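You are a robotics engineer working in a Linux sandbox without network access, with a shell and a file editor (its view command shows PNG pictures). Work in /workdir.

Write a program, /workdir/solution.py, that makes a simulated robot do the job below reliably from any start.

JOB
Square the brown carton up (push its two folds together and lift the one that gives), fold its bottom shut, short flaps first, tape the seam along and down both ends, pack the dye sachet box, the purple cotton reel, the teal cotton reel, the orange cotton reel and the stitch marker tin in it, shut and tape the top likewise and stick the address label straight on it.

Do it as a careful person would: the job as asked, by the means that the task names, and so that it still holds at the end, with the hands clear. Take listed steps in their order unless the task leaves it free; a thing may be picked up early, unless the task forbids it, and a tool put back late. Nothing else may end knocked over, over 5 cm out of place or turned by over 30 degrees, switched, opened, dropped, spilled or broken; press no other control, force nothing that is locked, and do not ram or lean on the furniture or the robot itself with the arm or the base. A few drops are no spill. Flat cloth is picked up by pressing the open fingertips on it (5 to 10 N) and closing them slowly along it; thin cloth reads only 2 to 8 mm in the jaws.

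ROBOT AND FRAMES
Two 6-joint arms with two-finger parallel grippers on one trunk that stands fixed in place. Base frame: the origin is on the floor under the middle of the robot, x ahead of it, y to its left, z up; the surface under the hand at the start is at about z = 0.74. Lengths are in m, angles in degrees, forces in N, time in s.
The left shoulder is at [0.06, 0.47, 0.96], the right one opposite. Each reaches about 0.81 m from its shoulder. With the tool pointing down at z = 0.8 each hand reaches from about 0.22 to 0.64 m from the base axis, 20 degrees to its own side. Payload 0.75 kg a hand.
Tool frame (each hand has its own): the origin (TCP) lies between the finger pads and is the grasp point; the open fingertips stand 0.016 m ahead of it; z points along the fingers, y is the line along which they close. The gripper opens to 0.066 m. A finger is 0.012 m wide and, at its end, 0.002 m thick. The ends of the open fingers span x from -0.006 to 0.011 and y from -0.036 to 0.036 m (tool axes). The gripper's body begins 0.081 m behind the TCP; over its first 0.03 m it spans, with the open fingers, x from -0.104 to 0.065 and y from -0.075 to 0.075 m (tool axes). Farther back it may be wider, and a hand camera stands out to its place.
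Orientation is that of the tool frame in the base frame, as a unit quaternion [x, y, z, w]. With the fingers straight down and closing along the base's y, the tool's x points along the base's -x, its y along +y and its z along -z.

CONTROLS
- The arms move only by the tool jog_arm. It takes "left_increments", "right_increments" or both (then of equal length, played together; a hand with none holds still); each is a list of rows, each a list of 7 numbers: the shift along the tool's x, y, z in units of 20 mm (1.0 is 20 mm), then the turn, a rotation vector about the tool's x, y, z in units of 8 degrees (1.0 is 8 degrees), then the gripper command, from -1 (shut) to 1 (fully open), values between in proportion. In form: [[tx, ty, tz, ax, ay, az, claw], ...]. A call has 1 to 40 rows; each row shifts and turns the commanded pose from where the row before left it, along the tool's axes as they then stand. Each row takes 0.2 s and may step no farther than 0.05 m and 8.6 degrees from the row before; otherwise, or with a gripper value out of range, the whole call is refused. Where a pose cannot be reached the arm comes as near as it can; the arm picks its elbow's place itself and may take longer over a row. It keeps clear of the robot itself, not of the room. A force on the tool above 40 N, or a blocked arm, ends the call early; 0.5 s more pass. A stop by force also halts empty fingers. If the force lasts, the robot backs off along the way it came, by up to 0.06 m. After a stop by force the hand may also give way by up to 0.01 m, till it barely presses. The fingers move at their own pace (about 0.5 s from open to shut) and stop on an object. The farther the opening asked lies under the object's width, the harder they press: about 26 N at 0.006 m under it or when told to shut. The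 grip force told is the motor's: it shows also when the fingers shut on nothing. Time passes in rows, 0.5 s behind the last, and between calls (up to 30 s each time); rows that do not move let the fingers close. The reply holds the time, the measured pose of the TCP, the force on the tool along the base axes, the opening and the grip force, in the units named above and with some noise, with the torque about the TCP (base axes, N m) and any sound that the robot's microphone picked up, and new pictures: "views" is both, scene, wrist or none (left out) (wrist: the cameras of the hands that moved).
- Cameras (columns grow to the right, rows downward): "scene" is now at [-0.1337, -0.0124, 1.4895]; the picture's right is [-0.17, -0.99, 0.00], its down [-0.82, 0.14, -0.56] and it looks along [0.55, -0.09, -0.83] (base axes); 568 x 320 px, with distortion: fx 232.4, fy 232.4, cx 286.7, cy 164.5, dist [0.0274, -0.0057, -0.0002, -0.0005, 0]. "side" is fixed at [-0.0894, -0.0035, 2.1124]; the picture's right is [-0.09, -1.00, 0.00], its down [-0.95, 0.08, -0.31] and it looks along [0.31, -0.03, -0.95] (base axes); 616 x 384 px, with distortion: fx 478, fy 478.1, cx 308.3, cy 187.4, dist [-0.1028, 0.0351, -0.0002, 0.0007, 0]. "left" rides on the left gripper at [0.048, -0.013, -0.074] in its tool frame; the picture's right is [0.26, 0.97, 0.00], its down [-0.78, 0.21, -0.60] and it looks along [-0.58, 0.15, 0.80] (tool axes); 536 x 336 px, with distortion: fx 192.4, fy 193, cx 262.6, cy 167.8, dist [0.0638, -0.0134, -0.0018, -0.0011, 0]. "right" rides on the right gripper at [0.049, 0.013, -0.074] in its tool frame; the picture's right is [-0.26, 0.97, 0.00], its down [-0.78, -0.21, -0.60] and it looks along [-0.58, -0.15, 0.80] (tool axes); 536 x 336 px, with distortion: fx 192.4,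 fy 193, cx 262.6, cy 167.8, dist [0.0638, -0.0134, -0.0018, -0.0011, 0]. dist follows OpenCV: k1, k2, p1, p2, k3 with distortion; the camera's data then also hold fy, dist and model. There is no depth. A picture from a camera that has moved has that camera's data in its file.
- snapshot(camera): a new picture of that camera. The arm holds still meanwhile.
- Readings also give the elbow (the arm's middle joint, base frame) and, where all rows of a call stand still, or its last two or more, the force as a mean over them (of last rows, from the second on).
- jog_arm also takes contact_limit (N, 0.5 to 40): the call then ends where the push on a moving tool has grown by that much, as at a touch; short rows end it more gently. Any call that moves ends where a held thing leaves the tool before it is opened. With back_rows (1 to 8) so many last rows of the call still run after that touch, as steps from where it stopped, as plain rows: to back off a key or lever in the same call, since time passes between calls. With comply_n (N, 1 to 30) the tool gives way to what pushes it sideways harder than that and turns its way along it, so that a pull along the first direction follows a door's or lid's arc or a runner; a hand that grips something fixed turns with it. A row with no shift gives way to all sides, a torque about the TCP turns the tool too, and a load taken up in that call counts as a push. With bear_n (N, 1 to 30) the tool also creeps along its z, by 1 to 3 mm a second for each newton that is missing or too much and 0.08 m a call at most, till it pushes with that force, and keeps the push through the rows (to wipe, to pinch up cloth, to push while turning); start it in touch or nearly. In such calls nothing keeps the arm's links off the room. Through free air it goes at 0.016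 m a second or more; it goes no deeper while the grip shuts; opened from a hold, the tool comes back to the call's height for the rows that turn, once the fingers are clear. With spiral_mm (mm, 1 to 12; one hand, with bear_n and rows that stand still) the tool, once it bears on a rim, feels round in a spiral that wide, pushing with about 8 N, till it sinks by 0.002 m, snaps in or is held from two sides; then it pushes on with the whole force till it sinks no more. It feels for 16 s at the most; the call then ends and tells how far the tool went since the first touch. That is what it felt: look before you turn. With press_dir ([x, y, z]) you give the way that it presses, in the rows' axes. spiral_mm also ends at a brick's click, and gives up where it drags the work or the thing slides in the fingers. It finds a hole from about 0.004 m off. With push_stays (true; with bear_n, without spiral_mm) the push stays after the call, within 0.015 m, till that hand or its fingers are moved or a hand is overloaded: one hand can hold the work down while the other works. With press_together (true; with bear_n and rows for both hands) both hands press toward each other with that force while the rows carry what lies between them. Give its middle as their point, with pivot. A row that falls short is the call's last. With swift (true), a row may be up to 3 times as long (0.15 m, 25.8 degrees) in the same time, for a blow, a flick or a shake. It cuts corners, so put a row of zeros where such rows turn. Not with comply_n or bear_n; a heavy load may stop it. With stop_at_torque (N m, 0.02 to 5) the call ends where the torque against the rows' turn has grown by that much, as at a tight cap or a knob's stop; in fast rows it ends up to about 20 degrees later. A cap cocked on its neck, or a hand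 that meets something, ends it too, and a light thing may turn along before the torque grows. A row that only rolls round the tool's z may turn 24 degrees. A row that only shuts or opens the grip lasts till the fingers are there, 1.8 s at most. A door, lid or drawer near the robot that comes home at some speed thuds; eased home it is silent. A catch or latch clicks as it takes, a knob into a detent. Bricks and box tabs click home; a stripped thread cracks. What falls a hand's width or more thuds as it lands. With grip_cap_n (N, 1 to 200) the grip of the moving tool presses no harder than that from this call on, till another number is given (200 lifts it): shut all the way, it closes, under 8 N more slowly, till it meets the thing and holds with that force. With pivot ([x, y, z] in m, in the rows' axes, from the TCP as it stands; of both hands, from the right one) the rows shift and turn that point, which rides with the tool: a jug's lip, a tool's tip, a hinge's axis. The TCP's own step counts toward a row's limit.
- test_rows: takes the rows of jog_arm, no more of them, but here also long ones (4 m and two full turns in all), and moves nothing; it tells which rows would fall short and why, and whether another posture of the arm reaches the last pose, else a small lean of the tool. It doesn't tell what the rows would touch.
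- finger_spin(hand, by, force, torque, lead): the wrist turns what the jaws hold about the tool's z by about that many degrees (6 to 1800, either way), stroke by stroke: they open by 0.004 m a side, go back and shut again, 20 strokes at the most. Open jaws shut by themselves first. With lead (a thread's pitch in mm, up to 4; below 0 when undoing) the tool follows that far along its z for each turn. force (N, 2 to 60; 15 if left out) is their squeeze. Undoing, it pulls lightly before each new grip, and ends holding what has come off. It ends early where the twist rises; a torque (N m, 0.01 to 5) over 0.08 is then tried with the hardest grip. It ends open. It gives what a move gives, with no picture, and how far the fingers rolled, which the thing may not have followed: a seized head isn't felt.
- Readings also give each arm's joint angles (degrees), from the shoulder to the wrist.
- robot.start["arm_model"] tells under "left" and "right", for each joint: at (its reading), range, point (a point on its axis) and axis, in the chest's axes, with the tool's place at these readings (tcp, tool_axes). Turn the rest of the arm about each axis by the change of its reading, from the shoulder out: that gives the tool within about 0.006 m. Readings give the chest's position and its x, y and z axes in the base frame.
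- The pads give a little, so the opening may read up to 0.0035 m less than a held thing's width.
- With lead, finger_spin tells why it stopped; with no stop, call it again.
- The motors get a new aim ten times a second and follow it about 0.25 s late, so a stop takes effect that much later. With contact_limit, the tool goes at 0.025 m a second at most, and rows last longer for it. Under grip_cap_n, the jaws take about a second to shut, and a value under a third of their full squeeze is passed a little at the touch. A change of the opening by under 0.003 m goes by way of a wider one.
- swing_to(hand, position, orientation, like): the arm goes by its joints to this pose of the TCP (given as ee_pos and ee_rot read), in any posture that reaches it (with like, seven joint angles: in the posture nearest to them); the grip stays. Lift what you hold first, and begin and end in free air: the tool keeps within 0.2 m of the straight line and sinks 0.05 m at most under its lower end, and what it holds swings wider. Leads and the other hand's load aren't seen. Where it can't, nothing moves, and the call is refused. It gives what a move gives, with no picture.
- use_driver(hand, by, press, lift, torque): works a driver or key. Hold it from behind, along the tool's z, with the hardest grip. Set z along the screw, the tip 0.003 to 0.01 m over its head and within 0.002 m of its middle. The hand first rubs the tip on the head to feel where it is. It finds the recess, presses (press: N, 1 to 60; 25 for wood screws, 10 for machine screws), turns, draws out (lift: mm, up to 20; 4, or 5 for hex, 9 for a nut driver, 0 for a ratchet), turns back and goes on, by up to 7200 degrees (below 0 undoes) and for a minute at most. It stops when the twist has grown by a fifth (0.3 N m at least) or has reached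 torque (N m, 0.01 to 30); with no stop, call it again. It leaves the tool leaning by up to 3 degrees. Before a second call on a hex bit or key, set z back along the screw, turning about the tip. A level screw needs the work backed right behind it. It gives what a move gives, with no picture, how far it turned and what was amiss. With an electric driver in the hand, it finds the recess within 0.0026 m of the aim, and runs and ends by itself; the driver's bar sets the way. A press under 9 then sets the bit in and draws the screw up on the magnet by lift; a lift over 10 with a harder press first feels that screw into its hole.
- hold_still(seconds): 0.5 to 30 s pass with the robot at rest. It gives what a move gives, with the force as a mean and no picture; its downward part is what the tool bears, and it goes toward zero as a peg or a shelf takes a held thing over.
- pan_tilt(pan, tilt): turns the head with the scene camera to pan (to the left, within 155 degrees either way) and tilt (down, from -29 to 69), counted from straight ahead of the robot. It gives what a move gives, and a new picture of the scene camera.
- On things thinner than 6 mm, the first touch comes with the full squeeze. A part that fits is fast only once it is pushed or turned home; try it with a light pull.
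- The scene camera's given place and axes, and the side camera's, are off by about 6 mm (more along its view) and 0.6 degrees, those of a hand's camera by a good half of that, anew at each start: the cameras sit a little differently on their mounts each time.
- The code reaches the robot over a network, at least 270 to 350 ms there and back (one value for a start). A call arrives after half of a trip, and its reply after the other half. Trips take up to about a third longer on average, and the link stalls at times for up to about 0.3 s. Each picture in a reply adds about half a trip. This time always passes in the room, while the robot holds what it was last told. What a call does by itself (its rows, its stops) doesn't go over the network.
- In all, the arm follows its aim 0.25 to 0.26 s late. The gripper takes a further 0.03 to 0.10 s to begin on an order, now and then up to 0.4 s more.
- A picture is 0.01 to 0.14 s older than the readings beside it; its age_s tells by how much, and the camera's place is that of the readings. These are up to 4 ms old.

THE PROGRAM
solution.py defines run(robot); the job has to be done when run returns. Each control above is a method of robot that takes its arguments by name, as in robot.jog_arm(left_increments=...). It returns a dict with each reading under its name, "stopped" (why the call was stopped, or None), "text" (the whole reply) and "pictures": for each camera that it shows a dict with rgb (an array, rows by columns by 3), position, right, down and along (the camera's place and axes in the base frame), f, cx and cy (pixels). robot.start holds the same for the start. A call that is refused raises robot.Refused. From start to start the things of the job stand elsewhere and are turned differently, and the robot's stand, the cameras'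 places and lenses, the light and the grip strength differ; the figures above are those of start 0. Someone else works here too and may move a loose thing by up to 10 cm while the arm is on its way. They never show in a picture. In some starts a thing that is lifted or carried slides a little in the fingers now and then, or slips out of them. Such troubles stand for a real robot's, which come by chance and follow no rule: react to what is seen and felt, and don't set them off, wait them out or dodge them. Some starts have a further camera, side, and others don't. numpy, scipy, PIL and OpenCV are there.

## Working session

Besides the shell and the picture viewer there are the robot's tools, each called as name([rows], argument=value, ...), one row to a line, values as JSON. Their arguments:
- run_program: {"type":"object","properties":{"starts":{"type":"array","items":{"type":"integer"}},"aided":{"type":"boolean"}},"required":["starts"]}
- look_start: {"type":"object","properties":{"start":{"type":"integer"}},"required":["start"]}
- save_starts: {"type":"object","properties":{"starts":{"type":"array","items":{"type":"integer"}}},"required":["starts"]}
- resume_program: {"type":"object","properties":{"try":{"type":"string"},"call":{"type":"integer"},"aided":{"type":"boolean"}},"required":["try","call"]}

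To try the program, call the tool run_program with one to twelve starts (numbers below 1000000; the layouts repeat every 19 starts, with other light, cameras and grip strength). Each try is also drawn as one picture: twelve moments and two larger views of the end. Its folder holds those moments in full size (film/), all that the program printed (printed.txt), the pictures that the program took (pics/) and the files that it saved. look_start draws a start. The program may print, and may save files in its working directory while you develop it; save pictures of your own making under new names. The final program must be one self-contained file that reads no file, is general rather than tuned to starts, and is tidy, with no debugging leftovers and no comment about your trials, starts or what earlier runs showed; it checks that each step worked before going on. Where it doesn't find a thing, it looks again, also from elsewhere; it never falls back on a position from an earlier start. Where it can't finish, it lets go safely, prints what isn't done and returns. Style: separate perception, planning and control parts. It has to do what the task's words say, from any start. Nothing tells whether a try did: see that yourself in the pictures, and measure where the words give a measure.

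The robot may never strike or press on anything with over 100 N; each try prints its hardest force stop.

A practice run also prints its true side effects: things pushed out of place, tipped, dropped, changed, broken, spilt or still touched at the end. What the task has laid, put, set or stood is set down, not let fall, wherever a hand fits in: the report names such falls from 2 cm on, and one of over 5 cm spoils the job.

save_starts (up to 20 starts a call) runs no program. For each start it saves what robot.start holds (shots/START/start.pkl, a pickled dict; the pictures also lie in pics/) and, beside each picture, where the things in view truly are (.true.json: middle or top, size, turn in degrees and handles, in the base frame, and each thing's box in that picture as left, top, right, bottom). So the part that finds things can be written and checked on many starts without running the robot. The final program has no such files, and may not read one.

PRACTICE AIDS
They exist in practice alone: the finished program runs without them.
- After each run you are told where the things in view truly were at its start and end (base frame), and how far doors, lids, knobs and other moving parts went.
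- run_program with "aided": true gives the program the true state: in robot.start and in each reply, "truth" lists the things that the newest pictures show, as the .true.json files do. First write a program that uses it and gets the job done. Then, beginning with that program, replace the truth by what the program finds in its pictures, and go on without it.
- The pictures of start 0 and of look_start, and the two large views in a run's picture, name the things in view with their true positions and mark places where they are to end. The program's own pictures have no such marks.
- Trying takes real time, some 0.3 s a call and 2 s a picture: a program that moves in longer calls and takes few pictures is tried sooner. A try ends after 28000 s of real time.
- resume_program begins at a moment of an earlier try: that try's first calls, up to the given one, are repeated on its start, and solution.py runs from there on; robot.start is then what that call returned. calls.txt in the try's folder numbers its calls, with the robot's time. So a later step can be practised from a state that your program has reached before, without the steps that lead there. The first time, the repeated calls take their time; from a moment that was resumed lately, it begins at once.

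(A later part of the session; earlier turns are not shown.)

```bash
cd /workdir && ls && wc -l dev/src/*.py && ls runs | tail -20
```

```text
__pycache__
dev
pics
runs
shots
solution.py
start0
tools
view
   380 dev/src/1_geometry.py
   540 dev/src/2_perception.py
   913 dev/src/3_planning.py
   218 dev/src/4_control.py
   642 dev/src/5_job.py
  2693 total
108_start214
108_start216
108_start219
108_start220
108_start221
108_start222
108_start224
108_start225
109_start225
110_start225
111_start224
112_start221
113_start228
113_start229
113_start230
113_start237
113_start238
113_start240
113_start243
113_start246
```

```bash
cd /workdir && cat dev/src/5_job.py
```

```text
# ======================================================================================
# The job
# ======================================================================================

HEAD = (-10.0, 52.0)
UNSEEN = [block(shift(0.4, 0, TABLE), (1.0, 2.0, 0.14))]
LOW_THINGS = block(shift(0.4, 0, TABLE), (1.0, 2.0, 0.05))
THINGS = ("leaflet", "address label", "tape gun", *sorted(ITEMS, key=lambda name: "reel" not in name))
WIDTHS = {"tape gun": (0.023,), **{name: size[1:] for name, size in ITEMS.items()}}


@dataclass(frozen=True)
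class Hold:
    """What a hand holds, a place for it on the table, and the hand's way down to that place."""
    name: str
    place: np.ndarray
    way: list


class Job:
    """The steps of the job, and what is known of the table."""

    def __init__(self, robot):
        self.arms = Arms(robot)
        self.calibration = Calibration()
        self.table = self.stations = None
        self.carton, self.doubts = None, []
        self.places, self.holds, self.used, self.taken_from = {}, {}, [], {}
        self.gun_grip, self.gun_home, self.gun_returns = HANGING_GRIP, None, 8
        self.label_askew = 0.0

    def steps(self):
        """What each step does, and the step."""
        return [("look round", self.survey), ("square the carton and stand it on its top", self.erect),
                ("fold the bottom's short flaps", lambda: self.fold_short_flaps(self.stations.bottom)),
                ("fold the bottom's long flaps", self.fold_long_flaps), ("tape the bottom", self.tape),
                ("turn the carton upright", self.turn_upright), ("open the top wide", self.spread_long_flaps),
                *((f"pack the {name}", partial(self.pack, name)) for name in ITEMS),
                ("fold the top's short flaps", lambda: self.fold_short_flaps(self.stations.top)),
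                ("fold the top's long flaps", self.fold_long_flaps), ("tape the top", self.tape),
                ("take the label", self.take_label), ("stick the label on", self.lay_label),
                ("smooth the label", self.smooth_label), ("take the hands clear", self.let_go)]

    def persist(self, step, tries=6):
        """Makes room and does a step; where that fails, frees the hands, looks at things afresh and tries again."""
        for attempt in range(tries):
            try:
                if attempt:
                    self.let_go()
                    self.take_stock()
                self.return_gun()
                self.make_room()
                return step()
            except Failure as failure:
                if attempt == tries - 1:
                    raise
                print(f"Trying again: {failure}.")
                say("   @", *(f"{x.name}:{x.lineno}" for x in traceback.extract_tb(failure.__traceback__)[1:4]))  #DEV

    # ---- Getting about

    def obstacles(self, *without):
        if self.stations is None:
            return UNSEEN + [BASE_PLATE]
        return bulks(self.places, *without) + [BASE_PLATE, *PEDESTALS, self.carton.bulk()]

    def travel(self, **poses):
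        self.arms.travel(self.obstacles() + [LOW_THINGS], **poses)

    def approach(self, paths):
        """Takes the hands to the beginning of their paths and along them."""
        self.travel(**{side: path[0].pose for side, path in paths.items()})
        self.arms.grip(rows=2, **{side: path[0].opening for side, path in paths.items()})
        self.arms.move(STEADY, **paths)
        self.arms.settle(*paths)

    def let_go(self):
        """Puts back what the hands hold, and takes them out of the way."""
        arms = self.arms
        for side in [side for side in self.holds if not self.grips(side, self.holds[side].name)]:
            print(f"The {self.holds.pop(side).name} has slipped from the fingers.")
            arms.hands[side].load = None
        low = [side for side in SIDES if clearance(apply(arms.goal(side).pose, hand_points()), self.obstacles()) < 0.03]
        for side in low:
            if arms.hands[side].load is None:
                arms.grip(**{side: max(0.05, arms.goal(side).opening)})
        for side in low:
            for back in (0.015, 0.0):
                with suppress(Failure):
                    arms.move(STEADY, **{side: shift(z=0.08) @ arms.goal(side).pose @ shift(z=-back)})
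                    break
        for side in list(self.holds):
            self.put_back(side)
        for side in SIDES:
            self.travel(**{side: HOME[side]})

    # ---- Looking

    def look(self, camera):
        return self.calibration.correct(Shot(camera, *self.arms.snapshot(camera)))

    def survey(self):
        """Calibrates arms and cameras on the flat carton, finds the things and chooses where to work."""
        arms = self.arms
        for side in SIDES:
            arms.swing(side, HOME[side])
        arms.grip(rows=1, left=FULL_OPENING, right=FULL_OPENING)
        arms.turn_head(*HEAD)
        shots = [self.look("scene")]
        self.calibration.balance(shots)
        flat = search_carton([self.calibration.correct(shots[0])], lying_carton(placed(0.35, -0.1, TABLE, -90)), 0.25, range(-40, 41, 4))
        middle, views = origin(flat.pose), {}
        for side in SIDES:
            beside = np.array([0.38, middle[1] + 0.37 * OUTWARD[side], TABLE])
            poses = calibration_poses(side, middle + 0.04 * OUTWARD[side] * Y)
            for pose in poses + [lookout(side, beside, [beside + (-0.1, 0, 0.32)], UNSEEN)]:
                arms.travel(UNSEEN, **{side: pose})
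                shots.append(self.look(side))
            views[side] = [shots[0], shots[-1]]
            arms.travel(UNSEEN, **{side: HOME[side]})
        self.calibration.balance(shots)
        self.carton, misfits = self.calibration.solve(shots, flat)
        if not confirmed(shots, self.carton, misfits):
            raise Failure("the flat carton is not to be seen")
        for side in SIDES:
            arms.hands[side].offsets = self.calibration.offsets[side]
        self.table = table_top(shots[0])
        y = origin(self.carton.bed())[1]
        for name in THINGS:
            centre, radius = {"leaflet": ((0.55, y - 0.07), 0.15), "tape gun": ((0.42, y - 0.42), 0.2)}.get(name, ((0.38, y + 0.32), 0.3))
            self.notice(name, views["right" if name == "tape gun" else "left"], centre, radius)
        self.seek_missing()
        self.stations = choose_stations(self.carton.bed(), self.places, self.table)
        say("   stations", *((origin(p)[:2], round(heading(p))) for p in (self.carton.bed(), *vars(self.stations).values())))  #DEV

    def take_stock(self):
        """Finds the carton and the things anew."""
        if self.stations is not None:
            self.observe_carton()
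            self.seek_missing()

    def notice(self, name, shots, centre, radius, **options):
        """Notes the place of a thing if the pictures show it."""
        place = find(shots, name, centre, radius, bulks(self.places, name) + [BASE_PLATE, self.carton.bulk()], **options)
        say("   ", name, None if place is None else (origin(place)[:2].round(3).tolist(), round(heading(place))), "%.2f" % find.score)  #DEV
        if place is not None:
            self.places[name] = place
        return place is not None

    def review(self, shots):
        """Notes the new places of the things that the pictures show to have been moved."""
        for name in [name for name in THINGS[1:] if name in self.places]:
            centre = origin(self.places[name])
            if find(shots, name, centre, 0.012, self.obstacles(name)) is None:
                self.notice(name, shots, centre, 0.13, least=0.62)

    def seek_missing(self):
        for name in THINGS:
            if name not in [*self.places, *self.used] and not (self.seek(name) or self.take_out(name)) and name != "tape gun":
                raise Failure(f"the {name} is nowhere to be seen")

    def seek(self, name):
        """Looks for a thing all over the table, and returns whether it was found."""
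        upturned = (False, True) if name == "tape gun" and self.gun_home is not None else (False,)
        for side in sorted(SIDES, key=lambda side: (side == "right") != (name in ("tape gun", "leaflet"))):
            for x, y in ((0.42, 0.25), (0.3, 0.1), (0.5, 0.08), (0.3, 0.38), (0.52, 0.38)):
                target = np.array([x, y * OUTWARD[side] - 0.1 * (side == "right"), TABLE])
                eyes = [target + (-back, 0, up) for up in (0.26, 0.32) for back in (0.04, 0.1)]
                with suppress(Failure):
                    self.travel(**{side: lookout(side, target, eyes, self.obstacles(), self.arms.goal(side).pose)})
                if self.notice(name, [self.look(side)], target, 0.2, upturned=upturned):
                    return True
            self.travel(**{side: HOME[side]})
        return False

    def sight(self, name, shot):
        """Finds a thing in a close view, and returns the small motion from its expected place to the true one."""
        expected = self.places.pop(name)
        notice = partial(self.notice, name, [shot], origin(expected), upturned=[expected[2, 2] < 0])
        if notice(0.12) or notice(0.01, least=0.2):
            if name in ITEMS and apart(self.places[name], expected)[1] > 90:
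                self.places[name] = self.places[name] @ turn(Z, 180)
            distance, angle = apart(self.places[name], expected)
            if distance < 0.012 and angle < 10:
                return self.places[name] @ inverse(expected)
        raise Failure(f"the {name} is not where it was")

    def expect(self, carton, *others):
        """Before the carton is handled: checks that it is still there, and notes what it should and may become."""
        if not covers([self.look("scene")], self.carton):
            say("      before", covers.last)  #DEV
            raise Failure("the carton is not where it was")
        say("      before", covers.last)  #DEV
        self.carton, self.doubts = carton, [*others, self.carton]

    def observe_carton(self):
        """Looks at the carton with all three cameras and updates its model."""
        middle = origin(self.carton.pose)
        for back in (0.06, -0.02):
            eyes = {side: [(middle[0] - back, middle[1] + out * OUTWARD[side], middle[2] + up)
                           for out, up in ((0.2, 0.22), (0.26, 0.24), (0.34, 0.26))] for side in SIDES}
            shots = self.look_at({side: middle for side in SIDES}, eyes)
            carton = locate_carton(shots, [self.carton, *self.doubts])
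            if carton is not None:
                say("   carton", origin(carton.pose), round(heading(carton.pose), 1), round(carton.skew, 1), np.round(carton.upper))  #DEV
                self.carton, self.doubts = carton, []
                self.review(shots)
                return
        raise Failure("the carton is not to be seen as it should be")

    def look_at(self, targets, eyes):
        """Pictures from the head, and from each free hand of its target from one of its eyes."""
        eyes = {side: eyes[side] for side in SIDES if self.arms.hands[side].load is None}
        self.arms.grip(rows=1, **{side: FULL_OPENING for side in eyes})
        self.travel(**{side: lookout(side, targets[side], eyes[side], self.obstacles(), self.arms.goal(side).pose) for side in eyes})
        return [self.look(camera) for camera in (*eyes, "scene")]

    # ---- Loose things

    def grips(self, side, name):
        """Whether the fingers are as far apart as a thing is wide, standing or lying."""
        return any(abs(self.arms.opening(side) - width + 0.0017) < 0.005 for width in WIDTHS[name])

    def take(self, side, name, load, lift):
        """Closes a hand that is at its grasp, and lifts the thing through the given poses."""
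        arms, grasp = self.arms, self.arms.goal(side).pose
        arms.grip(**{side: 0.0})
        place = self.places.pop(name)
        if not self.grips(side, name):
            raise Failure(f"the fingers did not close on the {name}")
        self.holds[side] = Hold(name, place, lift[::-1] + [grasp])
        arms.hands[side].load = load
        arms.move(CAREFUL, **{side: lift})

    def set_down(self, side, way, opening):
        """Lowers what a hand holds along a way, and opens the hand."""
        arms = self.arms
        self.travel(**{side: way[0]})
        arms.move(CAREFUL, **{side: way[1:-1] + [shift(z=0.012) @ way[-1]]})
        arms.hands[side].load = None
        arms.move(GENTLE, **{side: way[-1]})
        if not self.grips(side, self.holds[side].name):
            raise Failure(f"the {self.holds[side].name} is no longer in the hand")
        arms.grip(**{side: opening})
        del self.holds[side]

    def put_back(self, side):
        hold = self.holds[side]
        self.set_down(side, hold.way, wide_enough(hold.name) if hold.name in ITEMS else FULL_OPENING)
        self.places[hold.name] = hold.place
        self.arms.move(STEADY, **{side: way_off(hold.name, hold.place, hold.way[-1])})
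        self.notice(hold.name, [self.look(side)], origin(hold.place), 0.03)

    def pick(self, side, name, tilt):
        arms = self.arms
        grasp, ease = item_grasp(side, name, self.places[name], tilt, self.obstacles(name))
        say("   pick", name, tilt, round(ease, 1), side)  #DEV
        if ease < 0:
            del self.places[name]
            raise Unreachable(f"the {side} hand cannot get at the {name}")
        self.travel(**{side: hover(grasp)})
        arms.grip(rows=1, **{side: FULL_OPENING})
        shot = self.look(side)
        grasp = self.sight(name, shot) @ grasp
        lying = toppled(shot, name, self.places[name])
        if lying is not None:
            grasp, ease = item_grasp(side, name, lying, tilt, self.obstacles(name), lying=True)
            say("   lying", round(heading(lying)), round(ease, 1))  #DEV
            self.travel(**{side: hover(grasp)})
        arms.move(STEADY, **{side: grasp @ shift(z=-0.045)})
        arms.settle(side)
        self.sight(name, self.look(side))
        arms.grip(rows=1, **{side: wide_enough(name)})
        arms.move(GENTLE, **{side: grasp})
        self.taken_from[name] = self.places[name]
        self.take(side, name, ITEM_LOAD, [shift(z=0.06) @ grasp])

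    def take_out(self, name):
        """If a thing has fallen into the open carton, puts it back where it was taken from; returns whether it was there.

        Where the hand cannot get at it, it stays in the carton.
        """
        arms, carton, shots = self.arms, self.carton, []
        if name not in self.taken_from or carton.lower != SHUT:
            return False
        self.travel(right=HOME["right"])
        for along in (-0.04, 0.04):
            eyes = apply(carton.pose, grid((along,), (0, 0.03, -0.03), (0.24, 0.27)))
            self.travel(left=lookout("left", origin(carton.pose), eyes, self.obstacles(), arms.goal("left").pose))
            shots.append(self.look("left"))
        packed = bulks({other: slot(carton, other) for other in self.used})
        place = find_inside(shots, name, carton, packed)
< truncated lines 295-336 >
...(name)
            arms.move(STEADY, left=way[1])
            arms.move(STEADY, left=Goal(way[0], opening=FULL_OPENING))
            self.look("left")  #DEV
            say("   ", [(t["name"][:6], np.round(apply(inverse(self.carton.pose), np.array(t["centre"])) * 1000 + (0, 0, 52)).astype(int).tolist(), t.get("tilt")) for t in self.arms.robot.last.get("truth", []) if t["name"] in self.used[-1:]])  #DEV
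        if len(self.used) == len(ITEMS):
            self.observe_carton()

    # ---- Erecting and folding

    def drag(self, top, motion, opening):
        """Slides the carton over the table, pressing on a frame on its top."""
        above = self.carton.corners()[:, 2].max() + 0.07 - top[2, 3]
        approach, touch, drag, leave = sliding_goals(top, motion @ top, above, opening)
        self.travel(left=HOME["left"])
        self.approach({"right": approach})
        self.expect(replace(self.carton, pose=motion @ self.carton.pose))
        self.arms.touch(right=touch)
        self.arms.move(GENTLE, right=drag)
        self.arms.move(STEADY, right=leave)
        self.observe_carton()

    def draw_in(self):
        self.observe_carton()
        for _ in range(5):
            bed, middle = self.carton.bed(), shift(HALF_WIDTH, 0, FLAT_HEIGHT)
            distance, angle = apart(bed, self.stations.bed)
            if self.carton.skew > 10 or distance < 0.01 and angle < 4 and squaring_sweep().room(bed, [BASE_PLATE]) > 0.01:
                return
            self.drag(*flat_pull(bed @ middle, self.stations.bed @ middle), 0.0)
        raise Failure("the flat carton does not follow the fingers")

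    def square(self):
        self.draw_in()
        arms, bed = self.arms, self.carton.bed()
        if self.carton.skew < 74:
            approach, touch, squeeze, bend = (fold_goals(bed, part) for part in unfolding(self.carton.skew if self.carton.skew > 6 else FLAT_SKEW))
            self.approach(approach)
            self.expect(*(lying_carton(bed, skew) for skew in (82, 62, 42, 22)))
            arms.touch(**touch)
            arms.move(GENTLE, **squeeze)
            arms.move(GENTLE, **bend)
            arms.move(CAREFUL, **fold_goals(bed, FOLD_LEAVE))
            self.observe_carton()
        if not 74 <= self.carton.skew <= 106:
            raise Failure("the carton did not stay square")

    def turn_over(self, stages, turned):
        approach, squeeze = map(wall_goals, stages[:2])
        self.approach(approach)
        self.expect(turned)
        self.arms.move(GENTLE, **squeeze)
        slack = max(self.arms.slack(), 0)
        if slack > 0.0065:
            raise Failure("the carton's walls gave way")
        carry, lower, release = (wall_goals(part, slack) for part in stages[2:])
        self.arms.move(STEADY, **carry)
        say("      slack", round(slack * 1000, 1), round(self.arms.slack() * 1000, 1))  #DEV
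        if self.arms.slack() > 0.005:
            raise Failure("the carton has slipped from the fingers")
        self.arms.move(STEADY, **lower)
        self.arms.move(GENTLE, **release)
        self.observe_carton()

    def erect(self):
        if self.carton.lying:
            self.square()
            standing = replace(standing_carton(self.stations.pack), skew=self.carton.skew)
            self.turn_over(standing_up(self.carton, standing), standing)
        if self.carton.lying:
            raise Failure("the carton is still lying")

    def turn_upright(self):
        if self.carton.lower != SHUT:
            upright = replace(standing_carton(self.stations.pack, SHUT), skew=180 - self.carton.skew)
            self.turn_over(turning_upright(self.carton, upright), upright)
        if self.carton.lower != SHUT:
            raise Failure("the carton is still upside down")

    def fold_short_flaps(self, place):
        """Folds the short flaps in, and carries the carton by them to where it is taped."""
        arms, rim = self.arms, self.carton.rim
        approach, sweep, pinch = map(short_flap_goals, short_flap_fold(rim))
        folded = self.carton.with_flaps(short=98)
        self.approach(approach)
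        self.expect(folded)
        arms.move(CAREFUL, **sweep)
        arms.move(GENTLE, **pinch)
        if not all(CARD < arms.opening(side) < 4 * CARD for side in SIDES):
            raise Failure("the fingers did not pinch the short flaps to their walls")
        self.carton, self.doubts = replace(folded, pose=place).resting(), [folded]
        carry, release = map(short_flap_goals, short_flap_carry(rim, self.carton.rim))
        arms.move(CAREFUL, **carry)
        arms.move(STEADY, **release)
        self.observe_carton()

    def bend_long_flaps(self, goals, stages, rest):
        """Returns the angles at which the flaps have come to rest."""
        approach, bend, back = (goals(self.carton.rim, part) for part in stages)
        self.approach(approach)
        self.expect(self.carton.with_flaps(long=rest), self.carton.with_flaps(long=rest / 2))
        self.arms.move(GENTLE, **bend)
        self.arms.move(STEADY, **back)
        self.observe_carton()
        return self.carton.upper[::2]

    def fold_long_flaps(self):
        if min(self.bend_long_flaps(long_flap_goals, long_flap_fold(min(self.carton.upper[::2])), 46)) < 32:
            raise Failure("the long flaps did not stay folded")

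    def spread_long_flaps(self):
        if max(self.bend_long_flaps(spreading_goals, long_flap_spread(), SPREAD)) > -25:
            raise Failure("the long flaps did not stay open")

    # ---- Taping

    def take_gun(self):
        if "tape gun" not in self.places:
            raise Failure("the tape gun is nowhere to be seen")
        arms, place = self.arms, self.places["tape gun"]
        way = gun_lift(place, self.obstacles("tape gun"))
        if way is None:
            raise Unreachable("the right hand cannot grasp the tape gun")
        self.travel(right=gun_view(place, way[0]))
        correction = self.sight("tape gun", self.look("right"))
        grasp, *lift = (correction @ pose for pose in way)
        arms.move(STEADY, right=[shift(z=0.07) @ grasp, shift(z=0.05) @ grasp])
        if self.gun_home is None:
            self.gun_home = correction @ place
        self.sight("tape gun", self.look("right"))
        arms.move(STEADY, right=shift(z=0.015) @ grasp)
        arms.settle("right")
        arms.touch(right=on_fingertips(grasp))
        arms.move(GENTLE, right=grasp)
        self.gun_grip = HANGING_GRIP
        self.take("right", "tape gun", gun_load(self.gun_grip), lift)
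        way = gun_lift(self.gun_home, self.obstacles())
        if way is not None:
            self.holds["right"] = Hold("tape gun", self.gun_home, way[::-1])

    def lay_gun_anew(self):
        """Raises the fallen gun by its handle till it hangs, and lays it down right side up where it can be taken."""
        arms = self.arms
        handle = apply(self.places["tape gun"], GUN_HANDLE / 2)
        eyes = handle + grid((-0.04, -0.1, 0.0, 0.06), (0, -0.06), (0.22, 0.28))
        self.travel(left=HOME["left"])
        self.travel(right=lookout("right", handle, eyes, self.obstacles(), arms.goal("right").pose))
        self.sight("tape gun", self.look("right"))
        rise, place, fall = laying_anew(self.places["tape gun"], self.gun_home, self.table, self.obstacles("tape gun"))
        self.approach({"right": [Goal(shift(z=up) @ rise[0], opening=FULL_OPENING) for up in (0.1, 0.025)]})
        arms.touch(right=on_fingertips(rise[0]))
        arms.move(GENTLE, right=rise[0])
        arms.grip(right=0.0)
        del self.places["tape gun"]
        if not self.grips("right", "tape gun"):
            raise Failure("the fingers did not close on the tape gun")
        arms.move(GENTLE, right=rise)
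        arms.hands["right"].load = hanging_load(rise[-1])
        self.holds["right"] = Hold("tape gun", place, fall)
        self.put_back("right")

    def return_gun(self):
        """Brings a gun that has fallen back to where it lay, the same side up."""
        while self.gun_returns and self.gun_home is not None and "tape gun" in self.places:
            place = self.places["tape gun"]
            handy = place[2, 2] > 0 and gun_lift(place, self.obstacles("tape gun")) is not None
            distance, angle = apart(place, self.gun_home)
            if handy and distance < 0.035 and angle < 20:
                return
            self.gun_returns -= 1
            if handy:
                self.take_gun()
                self.put_back("right")
            else:
                self.lay_gun_anew()

    def roll(self, stages, pace=GENTLE):
        """Draws the gun through the stages and returns what was heard."""
        self.arms.sounds.clear()
        self.arms.move(pace, right=roller_goals(self.carton.rim, self.gun_grip, stages))
        gun_state(self)  #DEV
        return self.arms.sounds

    def tape(self):
        if self.carton.upper != SHUT or not self.is_taped():
            self.lay_tape()
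            if self.carton.upper != SHUT or not self.is_taped():
                raise Failure("the tape does not run along the seam and down both ends")

    def lay_tape(self):
        arms, rim = self.arms, self.carton.rim
        self.take_gun()
        self.travel(right=roller_goal(rim, self.gun_grip, *TAPE_BESIDE).pose)
        hold = seam_hold(rim)
        self.travel(left=hold[0].pose)
        self.expect(replace(self.carton, upper=SHUT))
        arms.move(STEADY, left=hold[1])
        arms.move(GENTLE, left=hold[2])
        self.roll(TAPE_READY, STEADY)
        grip = locate_gun([self.look("left"), self.look("scene")], arms.pose("right"), self.gun_grip)
        if grip is not None:
            self.gun_grip = grip
        self.roll(TAPE_FAR_WALL)
        self.roll(TAPE_FAR_HALF)
        arms.move(STEADY, left=seam_hold(rim, -0.095)[1])
        self.travel(left=side_hold(rim)[0].pose)
        arms.move(STEADY, left=side_hold(rim))
        self.roll(TAPE_NEAR_HALF)
        self.roll(TAPE_NEAR_WALL)
        self.roll(TAPE_CUT)
        self.roll(TAPE_LEAVE, STEADY)
        self.travel(right=roller_goal(rim, self.gun_grip, *TAPE_BESIDE).pose)
        arms.move(STEADY, left=side_hold(rim)[::-1])
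        self.put_back("right")
        self.observe_carton()

    def is_taped(self):
        rim = self.carton.rim
        ends = {side: apply(rim, (-OUTWARD[side] * HALF_LENGTH, 0, -0.02)) for side in SIDES}
        eyes = {side: apply(rim, grid((0.23, 0.2, 0.17), (-0.09, -0.13), (0.09, 0.14)) * (-OUTWARD[side], -OUTWARD[side], 1)) for side in SIDES}
        shares = taped_shares(self.look_at(ends, eyes), rim)
        say("   tape", shares.round(2))  #DEV
        return shares.min() > 0.85

    # ---- The label

    def make_way_for_label(self):
        """Slides the carton to where the label can be taken and laid on it; returns how far askew the fingers take it."""
        for _ in range(3):
            place = self.carton.place()
            askew, spot = choose_labelling(place, self.places, self.table)
            say("   askew", askew, origin(spot)[:2].round(2), spot is place)  #DEV
            if spot is place:
                break
            self.drag(self.carton.rim, spot @ inverse(place), FULL_OPENING)
        return askew

    def take_label(self):
        arms = self.arms
        if "address label" in self.places:
            self.label_askew = self.make_way_for_label()
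            middle = origin(self.places["address label"]) + (LABEL_HEIGHT - TABLE) * Z
            eyes = [middle + (-0.08, 0.02, up) for up in (0.17, 0.22)]
            self.travel(right=HOME["right"])
            self.travel(left=lookout("left", middle, eyes, self.obstacles(), arms.goal("left").pose))
            self.sight("address label", self.look("left"))
            frame = shift(z=LABEL_HEIGHT - TABLE) @ self.places["address label"]
            self.approach({"left": label_goals(frame, self.label_askew, LABEL_APPROACH)})
            arms.move(GENTLE, left=label_goals(frame, self.label_askew, LABEL_PINCH + LABEL_PEEL))
            arms.hands["left"].load = LABEL_LOAD
            self.places["label feeder"] = self.places.pop("address label")
            self.used.append("address label")

    def lay_label(self):
        """The left hand lays the label down, and slides its glued finger out while the right one holds the label."""
        arms, frame = self.arms, self.carton.rim @ LABEL_ON_RIM
        self.take_label()
        if arms.hands["left"].load is None:
            return
        self.approach({"right": smoothing_goals("right", frame, SMOOTH_READY)})
        self.approach({"left": label_goals(frame, self.label_askew, LABEL_ARRIVE)})
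        error = locate_label([self.look("right"), self.look("scene")], held_label(frame, LABEL_ARRIVE[-1]), 5)
        if error is None:
            arms.hands["left"].load = None
            self.used.remove("address label")
            del self.places["label feeder"]
            raise Failure("the label is not in the fingers")
        aim = frame @ inverse(error) if abs(heading(error)) > 3.5 or length(origin(error)) > 0.008 else frame
        arms.move(GENTLE, left=label_goals(aim, self.label_askew, LABEL_LAY))
        self.hold_label("right")
        arms.hands["left"].load = None
        arms.move(GENTLE, left=label_goals(aim, self.label_askew, LABEL_LEAVE))

    def hold_label(self, side):
        goals = partial(smoothing_goals, side, self.carton.rim @ LABEL_ON_RIM)
        self.arms.move(CAREFUL, **{side: goals(SMOOTH_DOWN)})
        self.arms.touch(**{side: goals(SMOOTH_TOUCH)})
        self.arms.move(GENTLE, **{side: goals(SMOOTH_HOLD)})

    def smooth_label(self):
        """Each hand rubs its half of the label outwards while the other one holds the carton."""
        arms, frame = self.arms, self.carton.rim @ LABEL_ON_RIM
        for side in ("right", "left"):
            if not arms.goal(side).push.any():
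                self.approach({side: smoothing_goals(side, frame, SMOOTH_DOWN[:1])})
                self.hold_label(side)
        for side in SIDES:
            arms.move(GENTLE, **{side: smoothing_goals(side, frame, SMOOTH_RUB + SMOOTH_HOLD * (side == "left"))})
        arms.move(STEADY, **{side: smoothing_goals(side, frame, SMOOTH_DOWN[::-1]) for side in SIDES})
        self.observe_carton()
        error = locate_label([self.look(camera) for camera in (*SIDES, "scene")], self.carton.rim @ LABEL_ON_RIM, 0.5)
        if error is None or abs(heading(error)) > 6:
            print("The label does not lie straight on the carton.")


def run(robot):
    job = Job(robot)
    steps = job.steps()
    for index, (_, step) in enumerate(steps):
        try:
            job.persist(step)
        except Failure as failure:
            print(f"Stopped: {failure}. Not done: {', '.join(what for what, _ in steps[index:])}.")
            with suppress(Failure):
                job.let_go()
            return
    print("The carton is packed, taped and labelled.")
```

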